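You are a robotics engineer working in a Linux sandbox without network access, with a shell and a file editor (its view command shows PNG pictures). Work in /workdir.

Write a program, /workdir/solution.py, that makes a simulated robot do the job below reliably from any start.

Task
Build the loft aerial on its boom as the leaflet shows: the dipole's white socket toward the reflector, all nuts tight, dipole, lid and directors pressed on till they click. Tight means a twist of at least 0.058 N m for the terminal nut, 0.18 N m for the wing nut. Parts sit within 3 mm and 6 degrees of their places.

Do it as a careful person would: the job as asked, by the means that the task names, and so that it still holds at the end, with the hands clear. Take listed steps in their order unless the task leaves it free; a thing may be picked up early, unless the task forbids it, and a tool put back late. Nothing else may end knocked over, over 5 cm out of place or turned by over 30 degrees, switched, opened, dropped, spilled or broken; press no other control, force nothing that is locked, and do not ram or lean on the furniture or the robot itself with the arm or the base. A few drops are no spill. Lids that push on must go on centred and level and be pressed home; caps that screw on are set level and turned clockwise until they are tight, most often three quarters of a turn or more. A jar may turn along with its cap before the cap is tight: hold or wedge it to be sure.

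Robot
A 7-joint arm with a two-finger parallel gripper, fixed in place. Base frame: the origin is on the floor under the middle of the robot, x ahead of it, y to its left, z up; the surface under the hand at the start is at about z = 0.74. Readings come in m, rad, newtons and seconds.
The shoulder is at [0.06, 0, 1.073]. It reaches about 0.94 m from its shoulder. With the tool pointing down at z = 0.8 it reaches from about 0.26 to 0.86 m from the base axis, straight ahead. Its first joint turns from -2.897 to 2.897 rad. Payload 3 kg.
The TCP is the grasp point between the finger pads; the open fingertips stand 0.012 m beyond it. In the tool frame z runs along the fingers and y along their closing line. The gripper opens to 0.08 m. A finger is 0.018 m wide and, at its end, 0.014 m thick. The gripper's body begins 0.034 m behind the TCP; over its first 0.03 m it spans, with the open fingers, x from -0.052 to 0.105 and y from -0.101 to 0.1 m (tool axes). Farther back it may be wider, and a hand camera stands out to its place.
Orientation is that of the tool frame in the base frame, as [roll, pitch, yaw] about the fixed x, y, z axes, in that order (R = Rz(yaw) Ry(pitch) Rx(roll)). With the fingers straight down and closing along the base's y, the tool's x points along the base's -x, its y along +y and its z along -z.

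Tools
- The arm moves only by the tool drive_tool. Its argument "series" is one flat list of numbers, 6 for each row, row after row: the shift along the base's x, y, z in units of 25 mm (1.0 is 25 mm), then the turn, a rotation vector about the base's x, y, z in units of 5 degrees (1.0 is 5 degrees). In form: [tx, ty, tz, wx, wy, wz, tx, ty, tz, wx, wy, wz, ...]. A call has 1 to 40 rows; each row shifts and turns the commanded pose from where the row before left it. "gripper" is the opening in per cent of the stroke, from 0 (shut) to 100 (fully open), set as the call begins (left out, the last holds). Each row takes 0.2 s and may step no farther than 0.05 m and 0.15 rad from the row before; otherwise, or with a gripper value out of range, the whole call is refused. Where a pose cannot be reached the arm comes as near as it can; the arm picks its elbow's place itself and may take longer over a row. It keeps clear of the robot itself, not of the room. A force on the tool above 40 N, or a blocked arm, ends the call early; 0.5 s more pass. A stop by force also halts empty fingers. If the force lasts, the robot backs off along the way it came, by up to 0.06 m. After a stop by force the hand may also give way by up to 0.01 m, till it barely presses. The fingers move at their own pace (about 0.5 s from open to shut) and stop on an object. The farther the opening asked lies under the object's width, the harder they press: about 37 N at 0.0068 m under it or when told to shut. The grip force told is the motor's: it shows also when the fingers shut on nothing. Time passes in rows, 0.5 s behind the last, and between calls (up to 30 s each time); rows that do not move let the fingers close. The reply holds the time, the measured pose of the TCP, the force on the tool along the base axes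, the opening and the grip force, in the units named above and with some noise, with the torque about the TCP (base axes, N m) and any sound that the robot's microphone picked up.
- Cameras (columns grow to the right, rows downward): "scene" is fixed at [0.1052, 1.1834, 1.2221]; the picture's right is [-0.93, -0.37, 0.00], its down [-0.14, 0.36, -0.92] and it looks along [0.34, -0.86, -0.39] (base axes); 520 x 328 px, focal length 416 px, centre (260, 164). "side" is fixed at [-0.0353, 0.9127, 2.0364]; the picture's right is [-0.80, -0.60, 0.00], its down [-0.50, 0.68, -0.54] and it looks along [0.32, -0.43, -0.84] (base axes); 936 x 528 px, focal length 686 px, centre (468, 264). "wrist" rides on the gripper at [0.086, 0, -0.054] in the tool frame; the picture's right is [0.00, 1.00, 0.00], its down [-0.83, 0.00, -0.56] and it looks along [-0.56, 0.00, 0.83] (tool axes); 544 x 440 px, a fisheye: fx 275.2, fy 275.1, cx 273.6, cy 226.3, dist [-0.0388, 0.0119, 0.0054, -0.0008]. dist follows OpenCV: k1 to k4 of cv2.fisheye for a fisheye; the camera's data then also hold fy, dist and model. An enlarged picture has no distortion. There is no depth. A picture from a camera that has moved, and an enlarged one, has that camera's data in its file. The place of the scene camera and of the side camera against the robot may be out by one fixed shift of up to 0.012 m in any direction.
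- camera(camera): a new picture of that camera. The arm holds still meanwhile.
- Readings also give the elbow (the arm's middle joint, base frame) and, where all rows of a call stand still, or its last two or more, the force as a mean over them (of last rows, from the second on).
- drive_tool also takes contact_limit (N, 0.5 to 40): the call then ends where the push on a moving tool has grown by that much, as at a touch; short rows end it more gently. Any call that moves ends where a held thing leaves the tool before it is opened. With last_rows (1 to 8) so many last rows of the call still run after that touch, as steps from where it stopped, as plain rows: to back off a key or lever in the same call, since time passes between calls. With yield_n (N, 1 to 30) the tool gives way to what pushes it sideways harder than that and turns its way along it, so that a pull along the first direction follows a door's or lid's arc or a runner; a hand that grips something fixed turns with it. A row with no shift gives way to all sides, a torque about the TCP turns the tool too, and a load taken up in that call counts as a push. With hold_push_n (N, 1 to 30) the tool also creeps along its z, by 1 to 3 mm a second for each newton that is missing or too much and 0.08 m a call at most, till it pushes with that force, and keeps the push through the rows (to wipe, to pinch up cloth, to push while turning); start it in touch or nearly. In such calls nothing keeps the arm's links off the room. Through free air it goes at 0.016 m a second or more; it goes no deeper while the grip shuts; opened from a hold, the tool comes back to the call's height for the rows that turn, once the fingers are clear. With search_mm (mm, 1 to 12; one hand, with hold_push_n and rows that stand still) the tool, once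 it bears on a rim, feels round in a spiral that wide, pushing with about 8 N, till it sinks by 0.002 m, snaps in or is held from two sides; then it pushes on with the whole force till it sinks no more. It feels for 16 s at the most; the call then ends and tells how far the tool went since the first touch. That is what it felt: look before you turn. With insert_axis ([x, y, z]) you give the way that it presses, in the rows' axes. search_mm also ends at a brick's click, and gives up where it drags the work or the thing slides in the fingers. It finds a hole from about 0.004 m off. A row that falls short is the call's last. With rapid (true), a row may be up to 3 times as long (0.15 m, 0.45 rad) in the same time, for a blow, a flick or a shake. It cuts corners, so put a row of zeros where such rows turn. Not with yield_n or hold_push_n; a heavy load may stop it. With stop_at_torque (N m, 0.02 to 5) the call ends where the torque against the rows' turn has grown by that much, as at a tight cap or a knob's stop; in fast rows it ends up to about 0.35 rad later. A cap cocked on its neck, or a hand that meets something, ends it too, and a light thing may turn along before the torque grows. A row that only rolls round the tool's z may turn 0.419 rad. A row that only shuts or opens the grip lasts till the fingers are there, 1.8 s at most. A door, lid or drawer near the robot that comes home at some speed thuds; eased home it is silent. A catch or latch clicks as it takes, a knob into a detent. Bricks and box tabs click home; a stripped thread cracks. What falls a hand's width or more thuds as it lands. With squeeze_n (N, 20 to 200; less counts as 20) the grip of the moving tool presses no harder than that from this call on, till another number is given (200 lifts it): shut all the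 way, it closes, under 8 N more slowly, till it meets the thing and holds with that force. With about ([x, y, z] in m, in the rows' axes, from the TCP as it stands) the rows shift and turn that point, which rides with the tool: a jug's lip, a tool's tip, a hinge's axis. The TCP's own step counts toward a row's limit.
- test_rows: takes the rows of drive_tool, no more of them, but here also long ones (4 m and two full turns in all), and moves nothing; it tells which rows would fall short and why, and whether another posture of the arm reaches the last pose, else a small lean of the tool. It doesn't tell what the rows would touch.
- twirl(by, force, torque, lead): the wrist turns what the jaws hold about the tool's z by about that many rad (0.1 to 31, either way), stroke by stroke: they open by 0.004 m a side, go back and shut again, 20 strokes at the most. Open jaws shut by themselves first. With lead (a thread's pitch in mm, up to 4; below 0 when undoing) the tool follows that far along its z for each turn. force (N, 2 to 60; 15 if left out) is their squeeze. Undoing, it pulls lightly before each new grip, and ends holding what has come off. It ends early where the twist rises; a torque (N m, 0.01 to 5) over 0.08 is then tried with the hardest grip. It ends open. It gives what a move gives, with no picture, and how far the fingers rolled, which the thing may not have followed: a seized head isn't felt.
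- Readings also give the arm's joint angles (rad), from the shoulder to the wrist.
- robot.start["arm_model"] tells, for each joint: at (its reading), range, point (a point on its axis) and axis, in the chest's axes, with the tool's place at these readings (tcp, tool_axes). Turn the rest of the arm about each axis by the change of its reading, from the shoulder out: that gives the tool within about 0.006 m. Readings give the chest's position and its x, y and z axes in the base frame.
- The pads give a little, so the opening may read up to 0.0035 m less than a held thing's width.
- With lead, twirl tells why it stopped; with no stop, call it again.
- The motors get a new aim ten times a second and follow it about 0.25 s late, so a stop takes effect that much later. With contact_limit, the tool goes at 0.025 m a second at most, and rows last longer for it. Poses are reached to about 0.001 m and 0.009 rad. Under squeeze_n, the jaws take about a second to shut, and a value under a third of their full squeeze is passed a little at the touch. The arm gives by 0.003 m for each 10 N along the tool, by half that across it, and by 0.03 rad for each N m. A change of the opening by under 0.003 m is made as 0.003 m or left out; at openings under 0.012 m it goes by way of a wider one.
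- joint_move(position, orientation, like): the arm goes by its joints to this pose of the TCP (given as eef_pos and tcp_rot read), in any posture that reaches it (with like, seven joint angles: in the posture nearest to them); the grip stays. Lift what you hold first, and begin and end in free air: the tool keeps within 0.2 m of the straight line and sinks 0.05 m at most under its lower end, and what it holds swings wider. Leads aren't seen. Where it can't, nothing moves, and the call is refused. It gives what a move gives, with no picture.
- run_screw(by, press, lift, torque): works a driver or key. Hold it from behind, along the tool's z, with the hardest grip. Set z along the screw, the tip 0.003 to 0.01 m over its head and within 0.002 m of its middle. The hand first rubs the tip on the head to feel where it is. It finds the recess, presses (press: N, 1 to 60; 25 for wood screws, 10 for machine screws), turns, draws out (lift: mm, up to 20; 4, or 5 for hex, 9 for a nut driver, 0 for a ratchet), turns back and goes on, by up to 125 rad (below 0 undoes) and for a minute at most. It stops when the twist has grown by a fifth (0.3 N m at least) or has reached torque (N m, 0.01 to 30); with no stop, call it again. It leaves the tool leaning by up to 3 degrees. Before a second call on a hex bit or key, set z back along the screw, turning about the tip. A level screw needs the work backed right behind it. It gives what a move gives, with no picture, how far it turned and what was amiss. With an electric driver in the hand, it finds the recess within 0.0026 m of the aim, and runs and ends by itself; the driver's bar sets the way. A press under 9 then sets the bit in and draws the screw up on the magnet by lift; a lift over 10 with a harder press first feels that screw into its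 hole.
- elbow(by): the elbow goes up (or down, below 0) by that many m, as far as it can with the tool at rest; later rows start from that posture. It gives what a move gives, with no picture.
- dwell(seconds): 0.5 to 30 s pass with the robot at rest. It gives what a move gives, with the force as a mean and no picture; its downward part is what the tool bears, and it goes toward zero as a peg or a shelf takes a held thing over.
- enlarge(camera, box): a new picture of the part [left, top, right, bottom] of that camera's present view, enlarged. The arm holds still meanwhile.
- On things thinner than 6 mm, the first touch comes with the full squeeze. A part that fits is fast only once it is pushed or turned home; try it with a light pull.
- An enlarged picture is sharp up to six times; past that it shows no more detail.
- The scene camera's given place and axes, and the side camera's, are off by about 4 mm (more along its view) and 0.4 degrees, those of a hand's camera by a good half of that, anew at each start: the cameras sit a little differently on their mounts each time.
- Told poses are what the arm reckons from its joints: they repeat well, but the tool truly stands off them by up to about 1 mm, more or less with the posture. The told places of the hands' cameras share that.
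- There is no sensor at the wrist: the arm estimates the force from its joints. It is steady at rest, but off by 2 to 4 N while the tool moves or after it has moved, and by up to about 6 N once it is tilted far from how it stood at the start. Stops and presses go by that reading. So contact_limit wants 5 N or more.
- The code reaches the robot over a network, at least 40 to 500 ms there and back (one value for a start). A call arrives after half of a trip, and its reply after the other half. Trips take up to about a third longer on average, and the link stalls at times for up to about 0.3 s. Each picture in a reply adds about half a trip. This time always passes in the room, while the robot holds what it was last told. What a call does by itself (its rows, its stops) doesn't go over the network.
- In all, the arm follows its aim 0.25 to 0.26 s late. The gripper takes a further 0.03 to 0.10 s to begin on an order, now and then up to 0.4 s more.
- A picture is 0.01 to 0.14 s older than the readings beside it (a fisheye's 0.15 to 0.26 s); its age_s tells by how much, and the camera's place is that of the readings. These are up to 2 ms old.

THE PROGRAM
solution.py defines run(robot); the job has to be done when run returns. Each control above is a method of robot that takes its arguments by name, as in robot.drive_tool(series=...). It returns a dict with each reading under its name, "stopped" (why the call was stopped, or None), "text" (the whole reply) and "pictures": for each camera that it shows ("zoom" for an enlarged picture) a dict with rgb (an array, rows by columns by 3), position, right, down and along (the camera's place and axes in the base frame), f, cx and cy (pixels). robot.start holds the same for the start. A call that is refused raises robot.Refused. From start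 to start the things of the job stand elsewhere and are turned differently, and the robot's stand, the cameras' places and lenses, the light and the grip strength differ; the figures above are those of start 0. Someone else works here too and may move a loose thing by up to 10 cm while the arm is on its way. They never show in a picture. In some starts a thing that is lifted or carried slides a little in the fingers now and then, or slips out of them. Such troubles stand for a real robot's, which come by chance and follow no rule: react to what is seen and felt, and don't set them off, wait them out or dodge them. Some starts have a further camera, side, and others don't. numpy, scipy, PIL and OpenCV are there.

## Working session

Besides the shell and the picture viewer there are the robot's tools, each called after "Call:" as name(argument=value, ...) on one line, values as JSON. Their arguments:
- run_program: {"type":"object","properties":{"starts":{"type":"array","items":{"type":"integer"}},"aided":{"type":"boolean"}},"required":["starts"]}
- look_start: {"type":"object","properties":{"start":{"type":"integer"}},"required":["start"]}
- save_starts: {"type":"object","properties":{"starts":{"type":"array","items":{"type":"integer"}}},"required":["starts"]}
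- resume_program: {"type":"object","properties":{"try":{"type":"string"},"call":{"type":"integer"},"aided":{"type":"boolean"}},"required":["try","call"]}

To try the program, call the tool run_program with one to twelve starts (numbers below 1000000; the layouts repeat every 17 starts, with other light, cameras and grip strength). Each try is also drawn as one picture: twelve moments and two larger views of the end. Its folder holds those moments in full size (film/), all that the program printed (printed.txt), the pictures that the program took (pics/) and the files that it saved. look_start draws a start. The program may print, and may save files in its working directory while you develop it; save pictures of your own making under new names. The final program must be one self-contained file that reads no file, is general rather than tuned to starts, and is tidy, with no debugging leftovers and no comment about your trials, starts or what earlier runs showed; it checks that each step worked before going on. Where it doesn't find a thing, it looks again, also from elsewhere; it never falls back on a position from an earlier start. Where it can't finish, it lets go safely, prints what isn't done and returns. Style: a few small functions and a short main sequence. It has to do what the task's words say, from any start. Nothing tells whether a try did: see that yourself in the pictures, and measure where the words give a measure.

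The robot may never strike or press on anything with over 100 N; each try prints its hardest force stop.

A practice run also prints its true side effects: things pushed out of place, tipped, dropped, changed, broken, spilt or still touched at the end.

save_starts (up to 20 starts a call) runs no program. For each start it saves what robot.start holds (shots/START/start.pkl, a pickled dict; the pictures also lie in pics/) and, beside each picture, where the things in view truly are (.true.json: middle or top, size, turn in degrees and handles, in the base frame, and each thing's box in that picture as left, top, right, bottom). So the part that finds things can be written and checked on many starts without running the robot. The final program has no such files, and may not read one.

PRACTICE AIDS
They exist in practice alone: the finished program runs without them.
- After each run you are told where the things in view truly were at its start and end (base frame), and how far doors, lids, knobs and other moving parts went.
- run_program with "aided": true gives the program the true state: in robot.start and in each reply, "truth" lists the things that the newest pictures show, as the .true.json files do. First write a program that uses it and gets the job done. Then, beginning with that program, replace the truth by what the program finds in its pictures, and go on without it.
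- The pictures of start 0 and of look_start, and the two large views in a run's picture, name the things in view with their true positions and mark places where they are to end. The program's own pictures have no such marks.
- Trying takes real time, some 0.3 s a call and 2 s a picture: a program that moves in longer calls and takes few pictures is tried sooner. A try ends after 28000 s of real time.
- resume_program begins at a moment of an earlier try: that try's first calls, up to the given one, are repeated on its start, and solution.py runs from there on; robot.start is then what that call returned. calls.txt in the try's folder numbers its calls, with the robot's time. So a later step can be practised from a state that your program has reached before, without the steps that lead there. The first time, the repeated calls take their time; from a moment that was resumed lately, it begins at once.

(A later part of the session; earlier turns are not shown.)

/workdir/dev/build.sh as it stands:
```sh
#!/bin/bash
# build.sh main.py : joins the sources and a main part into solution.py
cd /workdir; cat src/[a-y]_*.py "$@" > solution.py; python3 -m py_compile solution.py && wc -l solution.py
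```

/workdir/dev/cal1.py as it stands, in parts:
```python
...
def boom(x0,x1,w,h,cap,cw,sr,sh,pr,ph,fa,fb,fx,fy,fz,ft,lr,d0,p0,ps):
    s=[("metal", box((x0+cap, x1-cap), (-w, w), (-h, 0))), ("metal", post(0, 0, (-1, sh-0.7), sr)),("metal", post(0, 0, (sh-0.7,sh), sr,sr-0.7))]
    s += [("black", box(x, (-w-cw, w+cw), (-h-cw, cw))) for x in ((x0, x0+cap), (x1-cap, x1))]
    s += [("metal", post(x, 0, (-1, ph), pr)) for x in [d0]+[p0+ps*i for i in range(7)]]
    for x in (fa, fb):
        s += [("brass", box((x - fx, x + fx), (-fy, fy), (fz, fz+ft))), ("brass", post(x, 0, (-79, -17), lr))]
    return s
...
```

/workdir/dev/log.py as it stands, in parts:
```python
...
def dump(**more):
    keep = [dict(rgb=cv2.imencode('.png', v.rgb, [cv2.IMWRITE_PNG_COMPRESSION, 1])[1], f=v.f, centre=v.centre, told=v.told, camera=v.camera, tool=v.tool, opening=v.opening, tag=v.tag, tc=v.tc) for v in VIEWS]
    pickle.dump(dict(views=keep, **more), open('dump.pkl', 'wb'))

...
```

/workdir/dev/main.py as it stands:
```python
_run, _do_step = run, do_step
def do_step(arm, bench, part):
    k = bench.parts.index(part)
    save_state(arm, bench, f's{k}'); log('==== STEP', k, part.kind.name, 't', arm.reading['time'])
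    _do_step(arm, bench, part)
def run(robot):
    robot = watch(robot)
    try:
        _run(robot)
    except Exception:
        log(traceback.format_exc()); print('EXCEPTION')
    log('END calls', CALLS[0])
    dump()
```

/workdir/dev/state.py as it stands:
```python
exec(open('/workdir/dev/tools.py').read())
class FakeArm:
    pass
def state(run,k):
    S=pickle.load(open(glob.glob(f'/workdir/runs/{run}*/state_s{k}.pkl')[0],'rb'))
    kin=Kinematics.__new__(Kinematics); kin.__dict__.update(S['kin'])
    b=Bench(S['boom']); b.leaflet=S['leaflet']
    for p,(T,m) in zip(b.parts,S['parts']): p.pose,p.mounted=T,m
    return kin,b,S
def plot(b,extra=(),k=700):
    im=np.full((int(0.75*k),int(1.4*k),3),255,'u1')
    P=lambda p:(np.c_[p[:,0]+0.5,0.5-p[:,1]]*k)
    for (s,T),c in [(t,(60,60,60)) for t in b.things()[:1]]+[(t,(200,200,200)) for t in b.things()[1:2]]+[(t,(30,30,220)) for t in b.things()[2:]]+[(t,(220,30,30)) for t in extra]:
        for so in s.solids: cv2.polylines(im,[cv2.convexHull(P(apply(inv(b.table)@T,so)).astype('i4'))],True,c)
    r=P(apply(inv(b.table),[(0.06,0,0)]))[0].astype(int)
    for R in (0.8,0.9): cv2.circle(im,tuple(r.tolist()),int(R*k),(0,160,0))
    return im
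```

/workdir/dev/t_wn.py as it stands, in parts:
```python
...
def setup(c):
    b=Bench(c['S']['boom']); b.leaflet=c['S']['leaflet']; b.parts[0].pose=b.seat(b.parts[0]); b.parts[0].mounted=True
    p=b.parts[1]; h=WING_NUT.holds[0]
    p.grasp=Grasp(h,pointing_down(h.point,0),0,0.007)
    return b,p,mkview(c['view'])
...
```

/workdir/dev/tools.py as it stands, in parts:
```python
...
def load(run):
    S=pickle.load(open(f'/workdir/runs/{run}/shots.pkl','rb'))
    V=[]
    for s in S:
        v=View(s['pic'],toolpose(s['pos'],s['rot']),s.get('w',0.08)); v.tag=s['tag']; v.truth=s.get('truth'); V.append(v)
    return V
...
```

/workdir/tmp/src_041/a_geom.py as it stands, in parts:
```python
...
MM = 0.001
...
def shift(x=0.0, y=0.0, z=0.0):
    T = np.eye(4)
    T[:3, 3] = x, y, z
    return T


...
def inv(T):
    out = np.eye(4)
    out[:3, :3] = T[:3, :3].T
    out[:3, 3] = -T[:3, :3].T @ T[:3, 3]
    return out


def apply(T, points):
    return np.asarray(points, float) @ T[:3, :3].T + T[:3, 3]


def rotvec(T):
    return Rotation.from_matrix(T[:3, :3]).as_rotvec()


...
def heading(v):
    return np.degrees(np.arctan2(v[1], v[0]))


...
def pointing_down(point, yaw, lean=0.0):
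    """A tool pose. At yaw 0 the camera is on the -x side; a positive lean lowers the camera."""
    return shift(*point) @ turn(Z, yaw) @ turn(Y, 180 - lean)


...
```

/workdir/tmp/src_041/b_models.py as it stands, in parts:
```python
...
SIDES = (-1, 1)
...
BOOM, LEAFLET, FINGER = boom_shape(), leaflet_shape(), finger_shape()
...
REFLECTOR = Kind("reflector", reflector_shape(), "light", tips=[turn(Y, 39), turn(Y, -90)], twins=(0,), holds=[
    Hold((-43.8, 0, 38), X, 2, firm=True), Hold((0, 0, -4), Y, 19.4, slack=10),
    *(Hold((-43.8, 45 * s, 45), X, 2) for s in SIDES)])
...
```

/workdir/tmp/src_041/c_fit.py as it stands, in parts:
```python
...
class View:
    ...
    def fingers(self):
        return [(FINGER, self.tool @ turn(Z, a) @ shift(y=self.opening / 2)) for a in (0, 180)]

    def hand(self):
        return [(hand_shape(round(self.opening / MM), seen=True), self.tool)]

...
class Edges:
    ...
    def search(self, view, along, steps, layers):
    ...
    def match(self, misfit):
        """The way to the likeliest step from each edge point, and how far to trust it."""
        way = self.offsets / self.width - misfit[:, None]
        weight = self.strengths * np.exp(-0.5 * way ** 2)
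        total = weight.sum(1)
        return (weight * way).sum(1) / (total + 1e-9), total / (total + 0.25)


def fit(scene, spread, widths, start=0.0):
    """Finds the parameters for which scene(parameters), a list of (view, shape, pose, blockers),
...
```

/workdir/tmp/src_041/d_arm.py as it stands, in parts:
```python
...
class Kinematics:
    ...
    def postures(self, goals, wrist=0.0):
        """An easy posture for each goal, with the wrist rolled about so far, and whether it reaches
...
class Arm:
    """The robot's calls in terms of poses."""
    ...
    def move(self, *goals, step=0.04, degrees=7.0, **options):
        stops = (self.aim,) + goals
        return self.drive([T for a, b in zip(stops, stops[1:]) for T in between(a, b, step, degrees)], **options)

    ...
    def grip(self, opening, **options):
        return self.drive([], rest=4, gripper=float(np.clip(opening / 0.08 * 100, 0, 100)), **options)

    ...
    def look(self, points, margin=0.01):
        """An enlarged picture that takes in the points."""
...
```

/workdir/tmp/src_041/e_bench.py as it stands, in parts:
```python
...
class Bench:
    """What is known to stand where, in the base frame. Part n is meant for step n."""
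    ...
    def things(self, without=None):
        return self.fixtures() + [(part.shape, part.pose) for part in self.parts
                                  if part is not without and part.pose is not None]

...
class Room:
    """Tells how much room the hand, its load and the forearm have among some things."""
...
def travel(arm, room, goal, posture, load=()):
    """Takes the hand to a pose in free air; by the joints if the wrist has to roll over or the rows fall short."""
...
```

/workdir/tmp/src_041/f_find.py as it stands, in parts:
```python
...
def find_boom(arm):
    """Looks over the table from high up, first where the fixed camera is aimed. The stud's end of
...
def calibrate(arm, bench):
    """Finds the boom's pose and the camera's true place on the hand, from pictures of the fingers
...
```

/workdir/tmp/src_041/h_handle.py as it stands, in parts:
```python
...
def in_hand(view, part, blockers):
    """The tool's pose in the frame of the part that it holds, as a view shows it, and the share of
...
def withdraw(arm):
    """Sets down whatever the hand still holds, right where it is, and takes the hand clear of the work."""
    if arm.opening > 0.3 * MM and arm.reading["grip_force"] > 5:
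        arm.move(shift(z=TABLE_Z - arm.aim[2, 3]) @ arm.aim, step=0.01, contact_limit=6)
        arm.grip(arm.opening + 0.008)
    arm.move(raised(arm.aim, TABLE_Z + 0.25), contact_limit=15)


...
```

```bash
cd /workdir && cat > tmp/a.py <<'EOF'
import sys; sys.argv=sys.argv[:1]
exec(open('dev/t_wn.py').read())
R=[]
P=lambda l:np.array(eval(re.search(r' p (\[.*?\])',l)[1]))
for c in C:
    T=c['view']['tool']; B=c['S']['boom']; L=c['lines']
    k=next(i for i,l in enumerate(L) if 'search_mm' in l)
    roll=next(l for l in L if "'hold_push_n': 4" in l)
    loc=lambda p:((p-B[:3,3])@T[:3,:3])[:2]*1000
    seat=np.array(eval(re.search(r'\[.*\]',next(l for l in L if l.startswith('seat ')))[0]))
    b,p,v=setup(c); p.grasp.tool=in_hand(v,p,b.things(p))[0]
    front=v.hand()+[(p.shape,v.tool@inv(p.grasp.tool))]
    res=[]
    for sp in ((1,1,.8),(1,1,.3)):
        val,sh=fit(lambda at:[(v,BOOM,shift(*at)@b.boom,front+[(REFLECTOR.shape,shift(*at)@b.boom)])],np.array(sp)*MM,(1.5,.8,.4,.2))
        res+=list(val@T[:3,:3]*1000)
    R.append(np.r_[loc(P(L[k])),loc(P(roll)),seat[:2],c['ih'][0][:2],res,sh])
R=np.array(R); np.set_printoptions(precision=2)
print(R.mean(0)); print(R.std(0))
felt=(R[:,0:2]+R[:,2:4])/2
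for name,pred in (('boom',0*felt),('seat',R[:,4:6]),('only boom',R[:,8:10]),('only boom z',R[:,11:13])): print(name,(felt-pred).mean(0),(felt-pred).std(0),'| search',(R[:,:2]-pred+R[:,6:8]).mean(0),(R[:,:2]-pred+R[:,6:8]).std(0))
print(np.corrcoef(np.c_[R[:,4:6],R[:,8:10],R[:,6:8],felt].T).round(1))
EOF
python3 tmp/a.py
```

```text
[ 0.01  0.19 -1.03  0.36 -0.29  0.19 -0.99  0.03 -0.41  0.17 -0.5  -0.54  0.15 -0.1   0.85]
[1.22 0.61 1.28 0.86 0.63 0.56 0.61 0.32 0.54 0.55 0.33 0.59 0.57 0.07 0.03]
boom [-0.51  0.28] [0.72 0.7 ] | search [-0.98  0.22] [0.87 0.66]
seat [-0.22  0.08] [0.92 0.96] | search [-0.69  0.02] [0.81 0.93]
only boom [-0.1  0.1] [0.79 0.94] | search [-0.57  0.05] [0.78 0.9 ]
only boom z [0.03 0.12] [0.84 0.93] | search [-0.44  0.07] [0.82 0.9 ]
[[ 1.   0.   0.8  0.1 -0.5 -0.2  0.1  0.5]
 [ 0.   1.  -0.1  1.   0.1  0.2 -0.7 -0.2]
 [ 0.8 -0.1  1.   0.  -0.7 -0.1  0.2  0.6]
 [ 0.1  1.   0.   1.   0.1  0.2 -0.7 -0.1]
 [-0.5  0.1 -0.7  0.1  1.  -0.2 -0.3 -0.5]
 [-0.2  0.2 -0.1  0.2 -0.2  1.   0.1 -0. ]
 [ 0.1 -0.7  0.2 -0.7 -0.3  0.1  1.   0.2]
 [ 0.5 -0.2  0.6 -0.1 -0.5 -0.   0.2  1. ]]
```

```bash
cd /workdir && cat > tmp/a.py <<'EOF'
import glob,re,pickle,numpy as np
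np.set_printoptions(precision=2,suppress=True,linewidth=150)
P=lambda l:np.array(eval(re.search(r' p (\[.*?\])',l)[1]))
V=lambda l,i=0:np.array(eval(re.findall(r'\[[^\]\[]*\]',l)[i]))
D={}
for d in sorted(glob.glob('runs/03[7-9]_*')+glob.glob('runs/040_*')):
    try: L=open(d+'/log.txt').read().split('\n'); S=pickle.load(open(d+'/state_s0.pkl','rb')); raw=pickle.load(open(d+'/dump.pkl','rb'))['views']
    except: continue
    B=S['boom']
    for i,l in enumerate(L):
        if not l.startswith('in hand') or not L[i+1].startswith('seat '): continue
        j=next((j for j in range(i,len(L)) if L[j].startswith(('seated','TROUBLE'))),None)
        if j is None or L[j].startswith('TROUBLE'): continue
        k=next((k for k in range(i,j) if 'search_mm' in L[k]),None)
        if k is None: continue
        T=raw[int(l.split()[2])]['tool']; name=l.split()[3]; name='dir' if 'director' in l else name
        dl=(P(L[k])-P(L[k-1]))@T[:3,:3]*1000
        D.setdefault(name,[]).append(np.r_[dl[:2],V(L[i+1]),V(l)])
for n,R in D.items():
    R=np.array(R); print(n,len(R),'mean',R.mean(0),'std',R.std(0))
    for a in (0,1):
        A=np.c_[R[:,2:],np.ones(len(R))]; w=np.linalg.lstsq(A,R[:,a],rcond=None)[0]; print('   d'+'xy'[a],'= seat xyz, hand xyz, const',w,'res',(R[:,a]-A@w).std().round(2))
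EOF
python3 tmp/a.py
```

```text
Traceback (most recent call last):
  File "/workdir/tmp/a.py", line 17, in <module>
    dl=(P(L[k])-P(L[k-1]))@T[:3,:3]*1000
                ~^^^^^^^^
  File "/workdir/tmp/a.py", line 3, in <lambda>
    P=lambda l:np.array(eval(re.search(r' p (\[.*?\])',l)[1]))
                             ~~~~~~~~~~~~~~~~~~~~~~~~~~~~^^^
TypeError: 'NoneType' object is not subscriptable
```

```bash
cd /workdir && sed -i "s/        if k is None: continue/        if k is None or ' p \[' not in L[k-1]: continue/" tmp/a.py && python3 tmp/a.py
```

```text
wing 35 mean [-0.57  0.04 -0.34  0.15 -1.48 -0.94  0.   -1.13] std [0.7  1.01 0.63 0.57 0.62 0.62 0.32 0.31]
   dx = seat xyz, hand xyz, const [-0.44 -0.67 -0.09 -0.21  0.28  0.25 -0.67] res 0.48
   dy = seat xyz, hand xyz, const [ 0.32 -1.38  0.32  0.3  -0.69 -1.13 -0.19] res 0.6
dipole 37 mean [-0.73 -0.16 -0.49  0.13 -0.76 -0.83  0.04 -0.99] std [0.81 1.01 0.5  0.65 0.55 1.06 0.23 0.83]
   dx = seat xyz, hand xyz, const [-0.03  0.21 -0.13  0.16 -0.14  0.22 -0.51] res 0.73
   dy = seat xyz, hand xyz, const [ 0.12 -0.94 -0.63  0.    0.31 -0.02 -0.48] res 0.69
terminal 67 mean [ 0.05  0.19 -1.14  0.01 -0.99 -0.59  0.01 -1.35] std [0.64 1.05 0.76 0.67 0.72 0.56 0.32 0.35]
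   dx = seat xyz, hand xyz, const [-0.45 -0.29 -0.04 -0.07 -0.16  0.13 -0.36] res 0.53
   dy = seat xyz, hand xyz, const [ 0.25 -1.01 -0.03  0.31  0.32 -0.13  0.46] res 0.69
lid 33 mean [-0.17 -0.03 -0.46 -0.39 -1.22  0.03 -0.08 -1.15] std [1.08 0.81 0.61 0.55 0.5  1.   0.28 0.36]
   dx = seat xyz, hand xyz, const [-1.38  0.35 -0.47  0.1  -0.41  0.59 -0.59] res 0.57
   dy = seat xyz, hand xyz, const [-0.21 -0.44 -0.2   0.14 -0.51  0.03 -0.54] res 0.74
dir 217 mean [-0.16  0.08 -0.14  0.13 -1.47 -0.32  0.02 -1.37] std [0.83 0.63 0.53 0.72 0.42 0.82 0.3  0.59]
   dx = seat xyz, hand xyz, const [-0.34 -0.16 -0.01  0.22  0.1   0.08 -0.03] res 0.74
   dy = seat xyz, hand xyz, const [ 0.25  0.07 -0.19 -0.05  0.17  0.03 -0.16] res 0.6
```

```bash
cd /workdir && cat > dev/p_lash.py <<'EOF'
def run(robot):
    arm = Arm(robot); bench = Bench(find_boom(arm)); calibrate(arm, bench)
    print('boom', bench.boom[:3, 3].round(4), heading(bench.boom[:3, 0]), 'corr', (arm.correction[:3, 3] * 1000).round(2), rotvec(arm.correction).round(4))
    arm.grip(0.013)
    for x, yaw in ((0, 0), (0.29, 90)):
        goal = pointing_down(apply(bench.boom, (x, 0, 0.043)), heading(bench.boom[:3, 0]) + 180 + yaw)
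        posture = arm.kinematics.postures(goal[None])[0][0]
        travel(arm, Room(bench.table, bench.things()), goal, posture)
        for name, d in (('first', None), ('again', None), ('+y', 5 * Y), ('-y', -5 * Y), ('+y', 5 * Y), ('+x', 5 * X), ('-x', -5 * X), ('up', -14 * Z), ('+Y', 40 * Y), ('-Y', -40 * Y)):
            if d is not None:
                arm.move(goal @ shift(*d * MM)); arm.move(goal)
            view = arm.look([apply(bench.boom, (x + 0.055 * s, 0, 0)) for s in SIDES], 0.02)
            values, share = fit(lambda at: [(view, BOOM, shift(*at) @ bench.boom, view.hand())], (MM, MM, 0.8 * MM), (1.5, 0.8, 0.4, 0.2))
            fv, fs = fit(lambda at: [(view, FINGER, view.tool @ shift(*at) @ inv(view.tool) @ T, []) for _, T in view.fingers()], (MM, MM, 0.8 * MM), (1.5, 0.8, 0.4, 0.2))
            print(x, name, 'seat', (values @ goal[:3, :3] * 1000).round(2), round(share, 2), 'fingers', (fv * 1000).round(2), round(fs, 2), 'tool err', ((inv(goal) @ view.tool)[:3, 3] * 1000).round(2), rotvec(inv(goal) @ view.tool).round(4), 'cam-vs-read', ((inv(arm.tool) @ view.tool)[:3, 3] * 1000).round(2))
    withdraw(arm)
EOF
bash dev/build.sh dev/log.py dev/p_lash.py
```

```text
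2102 solution.py
```

Call:
run_program(starts=[282,273], aided=true)

```text
start 282: the program ran to its end; ended at 91 s after 75 calls; force stops 0; side effects: none; picture: runs/043_start282/film.png
truly, at the start (base frame, m): matching board middle [0.398, 0.57, 0.747], turned -17.0 degrees; reflector screen middle [-0.06, 0.82, 0.785], turned 115.0 degrees; long director middle [0.505, 0.169, 0.754], turned 25.0 degrees; long director middle [0.753, 0.383, 0.75], turned 149.0 degrees; medium director middle [0.452, 0.026, 0.75], turned -123.0 degrees; medium director middle [0.499, 0.282, 0.754], turned 46.0 degrees; short director middle [0.45, 0.464, 0.75], turned -40.0 degrees; short director middle [0.592, 0.265, 0.754], turned 43.0 degrees; short director middle [0.278, 0.253, 0.75], turned 102.0 degrees; folded dipole middle [0.052, 0.691, 0.758], turned 122.0 degrees; terminal nut middle [0.332, 0.145, 0.747], turned 129.0 degrees; terminal nut middle [0.291, 0.39, 0.747], turned 115.0 degrees; junction lid middle [0.266, 0.604, 0.755], turned 129.0 degrees; wing nut middle [0.248, 0.438, 0.747], turned 111.0 degrees
truly, at the end (base frame, m): matching board middle [0.398, 0.57, 0.747], turned -17.0 degrees; reflector screen middle [-0.06, 0.82, 0.785], turned 115.0 degrees; long director middle [0.505, 0.169, 0.754], turned 25.0 degrees; long director middle [0.753, 0.383, 0.75], turned 149.0 degrees; medium director middle [0.452, 0.026, 0.75], turned -123.0 degrees; medium director middle [0.499, 0.282, 0.754], turned 46.0 degrees; short director middle [0.45, 0.464, 0.75], turned -40.0 degrees; short director middle [0.592, 0.265, 0.754], turned 43.0 degrees; short director middle [0.278, 0.253, 0.75], turned 102.0 degrees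; folded dipole middle [0.052, 0.691, 0.758], turned 122.0 degrees; terminal nut middle [0.332, 0.145, 0.747], turned 129.0 degrees; terminal nut middle [0.291, 0.39, 0.747], turned 115.0 degrees; junction lid middle [0.266, 0.604, 0.755], turned 129.0 degrees; wing nut middle [0.248, 0.438, 0.747], turned 111.0 degrees; aerial leaflet middle [0.51, 0.684, 0.873], turned -43.0 degrees
tool err [1.77 0.58 0.54] [ 0.0012  0.008  -0.0016] cam-vs-read [1.95 0.9  0.89]
0 +y seat [-0.47  1.45 -0.07] 0.87 fingers [ 0.64  0.04 -0.46] 0.83 tool err [2.2  0.45 1.04] [ 0.0008  0.008  -0.0015] cam-vs-read [1.67 0.91 1.29]
0 +x seat [-0.46  1.57 -0.1 ] 0.85 fingers [ 0.68  0.05 -0.49] 0.82 tool err [1.7  0.53 0.64] [ 0.0009  0.008  -0.0016] cam-vs-read [1.46 0.99 0.89]
0 -x seat [-0.42  1.49 -0.17] 0.87 fingers [ 0.68  0.05 -0.49] 0.81 tool err [1.98 0.37 0.54] [ 0.0009  0.0079 -0.0015] cam-vs-read [1.87 0.98 0.78]
0 up seat [-0.6   1.31 -0.38] 0.86 fingers [ 0.66  0.04 -0.51] 0.84 tool err [1.9  0.43 0.02] [ 0.001   0.0078 -0.0014] cam-vs-read [1.8  1.03 0.87]
0 +Y seat [-0.66  1.38 -0.32] 0.91 fingers [ 0.71  0.05 -0.55] 0.83 tool err [2.09 0.34 0.54] [-0.0001 -0.0002 -0.0005] cam-vs-read [1.99 1.23 0.47]
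0 -Y seat [-0.17  1.36 -0.55] 0.94 fingers [ 0.7   0.04 -0.52] 0.81 tool err [2.21 0.14 0.41] [ 0.0002 -0.0006  0.    ] cam-vs-read [1.41 0.74 0.54]
0.29 first seat [-0.08  0.63 -0.69] 0.88 fingers [ 0.5  -0.01 -0.42] 0.82 tool err [0.96 1.27 0.46] [-0.0033  0.0071  0.0004] cam-vs-read [0.77 1.96 0.6 ]
0.29 again seat [-0.15  0.74 -0.68] 0.89 fingers [ 0.5  -0.01 -0.43] 0.81 tool err [0.96 1.28 0.37] [-0.0033  0.0072  0.0004] cam-vs-read [0.77 1.97 0.51]
0.29 +y seat [ 0.16  0.5  -0.45] 0.85 fingers [ 0.49  0.   -0.41] 0.82 tool err [1.39 1.99 0.58] [-0.0033  0.0073  0.0003] cam-vs-read [0.92 1.83 1.12]
0.29 -y seat [ 0.04  0.59 -0.38] 0.88 fingers [ 0.45  0.01 -0.41] 0.82 tool err [0.98 1.72 0.39] [-0.0034  0.0075  0.0002] cam-vs-read [1.   1.92 0.73]
0.29 +y seat [ 0.13  0.31 -0.48] 0.86 fingers [ 0.49  0.   -0.41] 0.83 tool err [1.11 1.85 0.38] [-0.0033  0.0073  0.0003] cam-vs-read [0.85 1.76 1.02]
0.29 +x seat [ 0.18  0.5  -0.67] 0.85 fingers [ 0.46  0.01 -0.4 ] 0.81 tool err [1.05 1.82 1.09] [-0.0037  0.0075  0.0001] cam-vs-read [1.   1.94 0.94]
0.29 -x seat [ 0.07  0.49 -0.61] 0.87 fingers [ 0.47 -0.01 -0.41] 0.81 tool err [1.25 1.86 0.27] [-0.0034  0.0073  0.0003] cam-vs-read [0.85 1.91 0.51]
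0.29 up seat [ 0.1   0.54 -0.68] 0.85 fingers [ 0.52  0.02 -0.42] 0.8 tool err [1.26 1.88 0.99] [-0.0036  0.0074  0.0002] cam-vs-read [0.72 2.07 0.83]
0.29 +Y seat [ 0.17  0.59 -0.54] 0.86 fingers [ 0.5  -0.01 -0.43] 0.82 tool err [1.18 1.37 0.58] [-0.004   0.0073  0.0006] cam-vs-read [0.92 1.99 0.92]
0.29 -Y seat [ 0.14  0.86 -0.44] 0.87 fingers [ 0.49 -0.01 -0.41] 0.81 tool err [1.12 1.48 0.59] [-0.0039  0.0074  0.0001] cam-vs-read [1.28 2.1  0.73]

start 273: the program ran to its end; ended at 87 s after 76 calls; force stops 0; side effects: none; picture: runs/043_start273/film.png
truly, at the start (base frame, m): matching board middle [0.354, 0.51, 0.747], turned -43.0 degrees; reflector screen middle [0.107, 0.833, 0.785], turned 136.0 degrees; long director middle [0.54, 0.386, 0.75], turned 156.0 degrees; long director middle [0.695, 0.307, 0.754], turned 51.0 degrees; medium director middle [0.559, 0.245, 0.75], turned -46.0 degrees; medium director middle [0.702, 0.45, 0.75], turned -142.0 degrees; short director middle [0.468, 0.114, 0.754], turned 60.0 degrees; short director middle [0.63, 0.173, 0.75], turned 62.0 degrees; short director middle [0.296, 0.388, 0.75], turned -90.0 degrees; folded dipole middle [0.166, 0.715, 0.758], turned 126.0 degrees; terminal nut middle [0.378, 0.212, 0.747], turned -96.0 degrees; terminal nut middle [0.289, 0.267, 0.747], turned 10.0 degrees; junction lid middle [0.29, 0.61, 0.755], turned -176.0 degrees; wing nut middle [0.101, 0.451, 0.747], turned 52.0 degrees
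truly, at the end (base frame, m): matching board middle [0.354, 0.51, 0.747], turned -43.0 degrees; reflector screen middle [0.107, 0.833, 0.785], turned 136.0 degrees; long director middle [0.54, 0.386, 0.75], turned 156.0 degrees; long director middle [0.695, 0.307, 0.754], turned 51.0 degrees; medium director middle [0.559, 0.245, 0.75], turned -46.0 degrees; medium director middle [0.702, 0.45, 0.75], turned -142.0 degrees; short director middle [0.468, 0.114, 0.754], turned 60.0 degrees; short director middle [0.63, 0.173, 0.75], turned 62.0 degrees; short director middle [0.296, 0.388, 0.75], turned -90.0 degrees; folded dipole middle [0.166, 0.715, 0.758], turned 126.0 degrees; terminal nut middle [0.378, 0.212, 0.747], turned -96.0 degrees; terminal nut middle [0.289, 0.267, 0.747], turned 10.0 degrees; junction lid middle [0.29, 0.61, 0.755], turned -176.0 degrees; wing nut middle [0.101, 0.451, 0.747], turned 52.0 degrees; aerial leaflet middle [0.524, 0.722, 0.873], turned -45.0 degrees
0.31 -0.51 -1.22] 0.93 fingers [ 0.93 -0.02 -0.61] 0.8 tool err [ 0.98 -1.79 -0.01] [-0.0022 -0.0007  0.0012] cam-vs-read [-0.06 -1.96 -0.56]
0 +x seat [-0.26 -0.56 -1.14] 0.93 fingers [ 0.87 -0.02 -0.56] 0.83 tool err [ 1.19 -2.29  0.08] [-0.0021 -0.0007  0.0012] cam-vs-read [ 0.22 -2.1  -0.57]
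0 -x seat [-0.8  -0.21 -0.68] 0.95 fingers [ 0.89 -0.03 -0.57] 0.8 tool err [ 0.25 -2.35  0.45] [-0.0018 -0.0011  0.0009] cam-vs-read [-0.09 -1.39 -0.3 ]
0 up seat [-1.02 -0.23 -1.04] 0.94 fingers [ 0.91 -0.01 -0.6 ] 0.81 tool err [ 0.61 -1.73  0.06] [-0.0018 -0.0011  0.0011] cam-vs-read [ 0.2  -1.55 -0.29]
0 +Y seat [-0.6  -0.15 -1.13] 0.93 fingers [ 0.91 -0.03 -0.58] 0.8 tool err [ 0.68 -2.07 -0.23] [-0.0022 -0.0009  0.0013] cam-vs-read [-0.15 -2.17 -0.58]
0 -Y seat [-0.53 -0.38 -1.25] 0.92 fingers [ 0.89 -0.02 -0.56] 0.82 tool err [ 0.17 -1.85  0.15] [-0.0015 -0.0012  0.0007] cam-vs-read [-0.58 -1.88 -0.4 ]
0.29 first seat [-0.33 -0.28 -1.45] 0.82 fingers [ 0.81 -0.05 -0.57] 0.87 tool err [ 2.07 -1.14  0.06] [ 0.0012  0.0025 -0.001 ] cam-vs-read [ 1.32 -1.32 -0.48]
0.29 again seat [-0.31 -0.28 -1.38] 0.82 fingers [ 0.81 -0.04 -0.57] 0.88 tool err [ 2.07 -1.14  0.16] [ 0.0012  0.0025 -0.001 ] cam-vs-read [ 1.32 -1.32 -0.38]
0.29 +y seat [-0.36  0.03 -1.31] 0.81 fingers [ 0.83 -0.04 -0.61] 0.84 tool err [ 1.58 -0.06  0.45] [ 0.0011  0.0025 -0.0012] cam-vs-read [ 1.1  -0.94 -0.09]
0.29 -y seat [-0.33  0.18 -1.25] 0.81 fingers [ 0.82 -0.04 -0.61] 0.85 tool err [ 1.37 -0.41  0.37] [ 0.0012  0.0027 -0.0012] cam-vs-read [ 1.18 -0.73 -0.17]
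0.29 +y seat [-0.16  0.02 -1.36] 0.79 fingers [ 0.85 -0.02 -0.6 ] 0.83 tool err [ 1.72 -0.48  0.55] [ 0.0011  0.0025 -0.0013] cam-vs-read [ 1.32 -0.86 -0.39]
0.29 +x seat [-0.33  0.22 -1.26] 0.81 fingers [ 0.84 -0.02 -0.6 ] 0.82 tool err [ 1.74 -0.2   0.48] [ 0.0011  0.0028 -0.0012] cam-vs-read [ 1.26 -0.8  -0.56]
0.29 -x seat [-0.32  0.06 -1.29] 0.8 fingers [ 0.82 -0.03 -0.58] 0.86 tool err [ 1.29 -0.48 -0.06] [ 0.0011  0.0023 -0.0013] cam-vs-read [ 1.17 -1.   -0.5 ]
0.29 up seat [-0.37  0.17 -1.44] 0.83 fingers [ 0.82 -0.04 -0.59] 0.82 tool err [ 1.31 -0.6  -0.02] [ 0.0009  0.0027 -0.0014] cam-vs-read [ 1.19 -0.7  -0.06]
0.29 +Y seat [-0.26  0.2  -1.54] 0.82 fingers [ 0.82 -0.03 -0.57] 0.85 tool err [ 1.3  -0.46 -0.24] [ 0.0007  0.0026 -0.0012] cam-vs-read [ 1.18 -0.85 -0.68]
0.29 -Y seat [-0.26 -0.08 -1.35] 0.79 fingers [ 0.82 -0.02 -0.6 ] 0.85 tool err [ 1.67 -1.28 -0.  ] [ 0.0014  0.003  -0.0012] cam-vs-read [ 1.06 -0.6  -0.44]
```

```bash
cd /workdir && cat > tmp/a.py <<'EOF'
import glob,re,pickle,numpy as np,json
np.set_printoptions(precision=2,suppress=True,linewidth=150)
P=lambda l:np.array(eval(re.search(r' p (\[.*?\])',l)[1]))
for d in sorted(glob.glob('runs/040_*'))[:12]:
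    L=open(d+'/log.txt').read().split('\n'); S=pickle.load(open(d+'/state_s0.pkl','rb')); raw=pickle.load(open(d+'/dump.pkl','rb'))['views']
    A=[];b=[]
    for i,l in enumerate(L):
        m=re.match(r'(?:locate|standoff|in hand|seated|survey) (\d+)',l)
        if not m: continue
        prev=next(x for x in L[i::-1] if ' p [' in x and x.startswith('   >'))
        T=raw[int(m[1])]['tool']; dl=(T[:3,3]-P(prev))*1000
        if np.linalg.norm(dl)>8: continue
        A.append(np.c_[T[:3,:3],np.eye(3)]); b.append(dl)
    A=np.vstack(A); b=np.concatenate(b); w=np.linalg.lstsq(A,b,rcond=None)[0]; w0=np.linalg.lstsq(A[:,:3],b,rcond=None)[0]; w1=np.linalg.lstsq(A[:,3:],b,rcond=None)[0]
    print(d[-3:],len(b)//3,'rms',b.std().round(2),'tool',w[:3],'base',w[3:],'res',(b-A@w).std().round(2),'| tool only',(b-A[:,:3]@w0).std().round(2),'base only',(b-A[:,3:]@w1).std().round(2),'mount',S['told_mount'][:3,3]*1000,'corr',S['correction'][:3,3]*1000)
EOF
python3 tmp/a.py; cat runs/043_start282/printed.txt | head -4; head -4 runs/043_start273/printed.txt; cat runs/043_start282/pics/000_wrist.json
```

```text
274 104 rms 0.5 tool [ 0.65 -0.3  -0.12] base [ 0.44  0.39 -0.17] res 0.25 | tool only 0.32 base only 0.47 mount [ 85.     0.31 -54.6 ] corr [ 0.62  1.13 -2.94]
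275 104 rms 0.53 tool [ 0.57 -0.34  0.14] base [0.63 0.22 0.03] res 0.2 | tool only 0.32 base only 0.44 mount [ 85.     0.26 -54.8 ] corr [1.98 1.42 0.41]
276 105 rms 0.45 tool [0.51 0.11 0.04] base [0.54 0.09 0.08] res 0.26 | tool only 0.36 base only 0.4 mount [ 85.1  -0.2 -54.6] corr [-0.92 -1.21  6.2 ]
277 106 rms 0.82 tool [0.69 0.44 0.49] base [ 0.77 -0.52  0.03] res 0.25 | tool only 0.58 base only 0.56 mount [ 85.    -0.34 -55.  ] corr [0.24 0.67 2.55]
278 101 rms 0.87 tool [-1.24 -0.04  0.17] base [-0.93  0.11  0.12] res 0.21 | tool only 0.5 base only 0.72 mount [ 86.9    0.17 -54.6 ] corr [0.28 5.41 0.51]
279 114 rms 0.81 tool [-0.34 -1.12  0.03] base [-0.14  0.9   0.08] res 0.24 | tool only 0.5 base only 0.67 mount [ 85.9    0.88 -54.7 ] corr [ 1.27  1.94 -4.06]
280 114 rms 0.63 tool [-0.12  0.74 -0.04] base [-0.09 -0.98 -0.05] res 0.26 | tool only 0.51 base only 0.49 mount [ 85.81  -0.83 -54.63] corr [-0.09  0.93  1.87]
281 116 rms 0.55 tool [-0.51  0.72  0.4 ] base [-0.67 -0.56  0.1 ] res 0.22 | tool only 0.37 base only 0.53 mount [ 86.1  -0.6 -54.9] corr [0.54 3.03 0.36]
282 98 rms 1.05 tool [0.83 0.83 0.78] base [ 0.75 -0.74  0.14] res 0.24 | tool only 0.65 base only 0.77 mount [ 84.9   -0.73 -55.  ] corr [-0.25 -1.02 -3.41]
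283 103 rms 0.49 tool [-0.04  0.78  0.15] base [-0.12 -0.63  0.09] res 0.21 | tool only 0.34 base only 0.47 mount [ 85.69  -0.7  -54.67] corr [-1.48  4.56 -4.05]
284 101 rms 0.59 tool [-0.1  -0.63  0.27] base [-0.19  0.83  0.11] res 0.19 | tool only 0.47 base only 0.4 mount [ 85.81   0.72 -54.63] corr [-0.59  3.07  1.45]
285 117 rms 0.59 tool [-0.75  0.18  0.02] base [-0.81 -0.35  0.02] res 0.24 | tool only 0.39 base only 0.5 mount [ 86.5   -0.03 -54.5 ] corr [ 0.94  2.2  -2.94]
boom [0.1112 0.6248 0.8203] -45.02959684067656 corr [-0.15 -1.04 -3.4 ] [ 0.001  -0.008  -0.0029]
0 first seat [-0.37  1.42 -0.32] 0.86 fingers [ 0.64  0.05 -0.46] 0.84 tool err [1.85 1.09 0.75] [ 0.0011  0.0081 -0.0017] cam-vs-read [2.03 0.84 0.5 ]
0 again seat [-0.32  1.36 -0.27] 0.86 fingers [ 0.65  0.06 -0.47] 0.84 tool err [1.92 1.01 0.75] [ 0.0012  0.0081 -0.0016] cam-vs-read [2.1  0.76 0.5 ]
0 +y seat [-0.4   1.43 -0.24] 0.88 fingers [ 0.64  0.06 -0.48] 0.85 tool err [1.7  0.64 0.64] [ 0.0011  0.008  -0.0015] cam-vs-read [1.88 0.68 1.49]
boom [0.1815 0.6265 0.8204] -45.030002084584446 corr [-1.9   0.53  2.06] [0.0038 0.0032 0.0008]
0 first seat [-0.25 -0.26 -1.03] 0.93 fingers [ 0.9  -0.04 -0.59] 0.81 tool err [ 0.6  -2.01  0.45] [-0.0017 -0.0011  0.001 ] cam-vs-read [ 0.13 -1.47 -0.4 ]
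0 again seat [-0.32 -0.32 -1.  ] 0.93 fingers [ 0.91 -0.04 -0.6 ] 0.82 tool err [ 0.53 -2.08  0.45] [-0.0017 -0.0011  0.001 ] cam-vs-read [ 0.05 -1.54 -0.4 ]
0 +y seat [-0.37 -0.29 -1.  ] 0.93 fingers [ 0.89 -0.03 -0.56] 0.82 tool err [ 0.75 -1.58  0.06] [-0.0018 -0.001   0.001 ] cam-vs-read [-0.01 -1.61 -0.39]
{"position": [0.0436, 0.4773, 1.1643], "right": [-0.0012, 1.0, -0.0004], "down": [0.8255, 0.0012, 0.5644], "along": [0.5644, 0.0004, -0.8255], "f": 275.2, "cx": 273.6, "cy": 226.3, "fy": 275.1, "dist": [-0.0388, 0.0119, 0.0054, -0.0008], "model": "fisheye", "age_s": 0.246}
```

```bash
cd /workdir && cat > tmp/a.py <<'EOF'
import glob,re,pickle,numpy as np
np.set_printoptions(precision=2,suppress=True,linewidth=150)
P=lambda l:np.array(eval(re.search(r' p (\[.*?\])',l)[1]))
V=lambda l,i=0:np.array(eval(re.findall(r'\[[^\]\[]*\]',l)[i]))
D={}; E={}
for d in sorted(glob.glob('runs/03[7-9]_*')+glob.glob('runs/040_*')):
    try: L=open(d+'/log.txt').read().split('\n'); S=pickle.load(open(d+'/state_s0.pkl','rb')); raw=pickle.load(open(d+'/dump.pkl','rb'))['views']
    except: continue
    A=[];b=[]
    for i,l in enumerate(L):
        m=re.match(r'(?:locate|standoff|in hand|seated|survey) (\d+)',l)
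        if not m: continue
        prev=next(x for x in L[i::-1] if ' p [' in x and x.startswith('   >'))
        T=raw[int(m[1])]['tool']; dl=(T[:3,3]-P(prev))*1000
        if np.linalg.norm(dl)<5: A.append(np.c_[T[:3,:3],np.eye(3)]); b.append(dl)
    w=np.linalg.lstsq(np.vstack(A),np.concatenate(b),rcond=None)[0]; E[d[5:]]=w
    for i,l in enumerate(L):
        if not l.startswith('in hand') or not L[i+1].startswith('seat '): continue
        j=next((j for j in range(i,len(L)) if L[j].startswith(('seated','TROUBLE'))),None)
        if j is None or L[j].startswith('TROUBLE'): continue
        k=next((k for k in range(i,j) if 'search_mm' in L[k]),None)
        if k is None or ' p [' not in L[k-1]: continue
        T=raw[int(l.split()[2])]['tool']; name=l.split()[3]; name='dir' if 'director' in l else name
        dl=(P(L[k])-P(L[k-1]))@T[:3,:3]*1000; err=w[:3]+w[3:]@T[:3,:3]
        D.setdefault(name,[]).append(np.r_[dl[:2],err[:2]])
pickle.dump(E,open('tmp/E.pkl','wb'))
for n,R in D.items():
    R=np.array(R); print(n,len(R),'search moved',R[:,:2].mean(0),R[:,:2].std(0),'frame error',R[:,2:].mean(0),R[:,2:].std(0),'left',(R[:,:2]+R[:,2:]).mean(0),(R[:,:2]+R[:,2:]).std(0),'slopes',[np.polyfit(R[:,2+a],R[:,a],1)[0].round(2) for a in (0,1)])
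EOF
python3 tmp/a.py
```

```text
wing 35 search moved [-0.57  0.04] [0.7  1.01] frame error [ 0.09 -0.05] [0.88 1.08] left [-0.48 -0.01] [0.79 0.47] slopes [np.float64(-0.42), np.float64(-0.84)]
dipole 37 search moved [-0.73 -0.16] [0.81 1.01] frame error [ 0.06 -0.02] [0.81 0.9 ] left [-0.67 -0.18] [0.97 0.55] slopes [np.float64(-0.29), np.float64(-0.94)]
terminal 67 search moved [0.05 0.19] [0.64 1.05] frame error [ 0.03 -0.1 ] [0.91 1.05] left [0.08 0.1 ] [0.84 0.58] slopes [np.float64(-0.32), np.float64(-0.85)]
lid 33 search moved [-0.17 -0.03] [1.08 0.81] frame error [-0.04  0.07] [1.06 0.91] left [-0.21  0.04] [0.57 0.46] slopes [np.float64(-0.87), np.float64(-0.77)]
dir 217 search moved [-0.16  0.08] [0.83 0.63] frame error [-0.1  -0.04] [0.71 0.54] left [-0.27  0.05] [0.58 0.55] slopes [np.float64(-0.85), np.float64(-0.67)]
```

```bash
cd /workdir && ls && wc -l src/*.py && diff -r src tmp/src_041 && echo same && cat dev/final.sh dev/build.sh dev/brief.sh
```

```text
__pycache__
dev
pics
runs
shots
solution.py
src
start0
tmp
   162 src/a_geom.py
   182 src/b_models.py
   176 src/c_fit.py
   193 src/d_arm.py
   180 src/e_bench.py
   314 src/f_find.py
   309 src/g_plan.py
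   261 src/h_handle.py
   178 src/i_mount.py
    70 src/j_main.py
  2025 total
same
#!/bin/bash
# final.sh : builds the tidy solution.py (no log lines)
cd /workdir
cat src/[a-y]_*.py | grep -vE '^\s*(if .*: )?log\(' > solution.py
python3 -m py_compile solution.py && wc -l solution.py
grep -nE '\blog\(|check\(|VIEWS' solution.py | grep -v 'np.log'
python3 -m pyflakes solution.py 2>/dev/null
#!/bin/bash
# build.sh main.py : joins the sources and a main part into solution.py
cd /workdir; cat src/[a-y]_*.py "$@" > solution.py; python3 -m py_compile solution.py && wc -l solution.py
#!/bin/bash
# brief.sh RUN : the log without calls, numbers shortened
grep -v '^   >' /workdir/runs/*$1*/log.txt | grep -vE "   try|   hyp|   roll|SWING|STATE" | sed -E 's/([0-9]\.[0-9]{2})[0-9]+/\1/g; s/ director//g; s/terminal nut/tnut/g; s/matching //g; s/true d //' | cut -c1-${2:-170}
```

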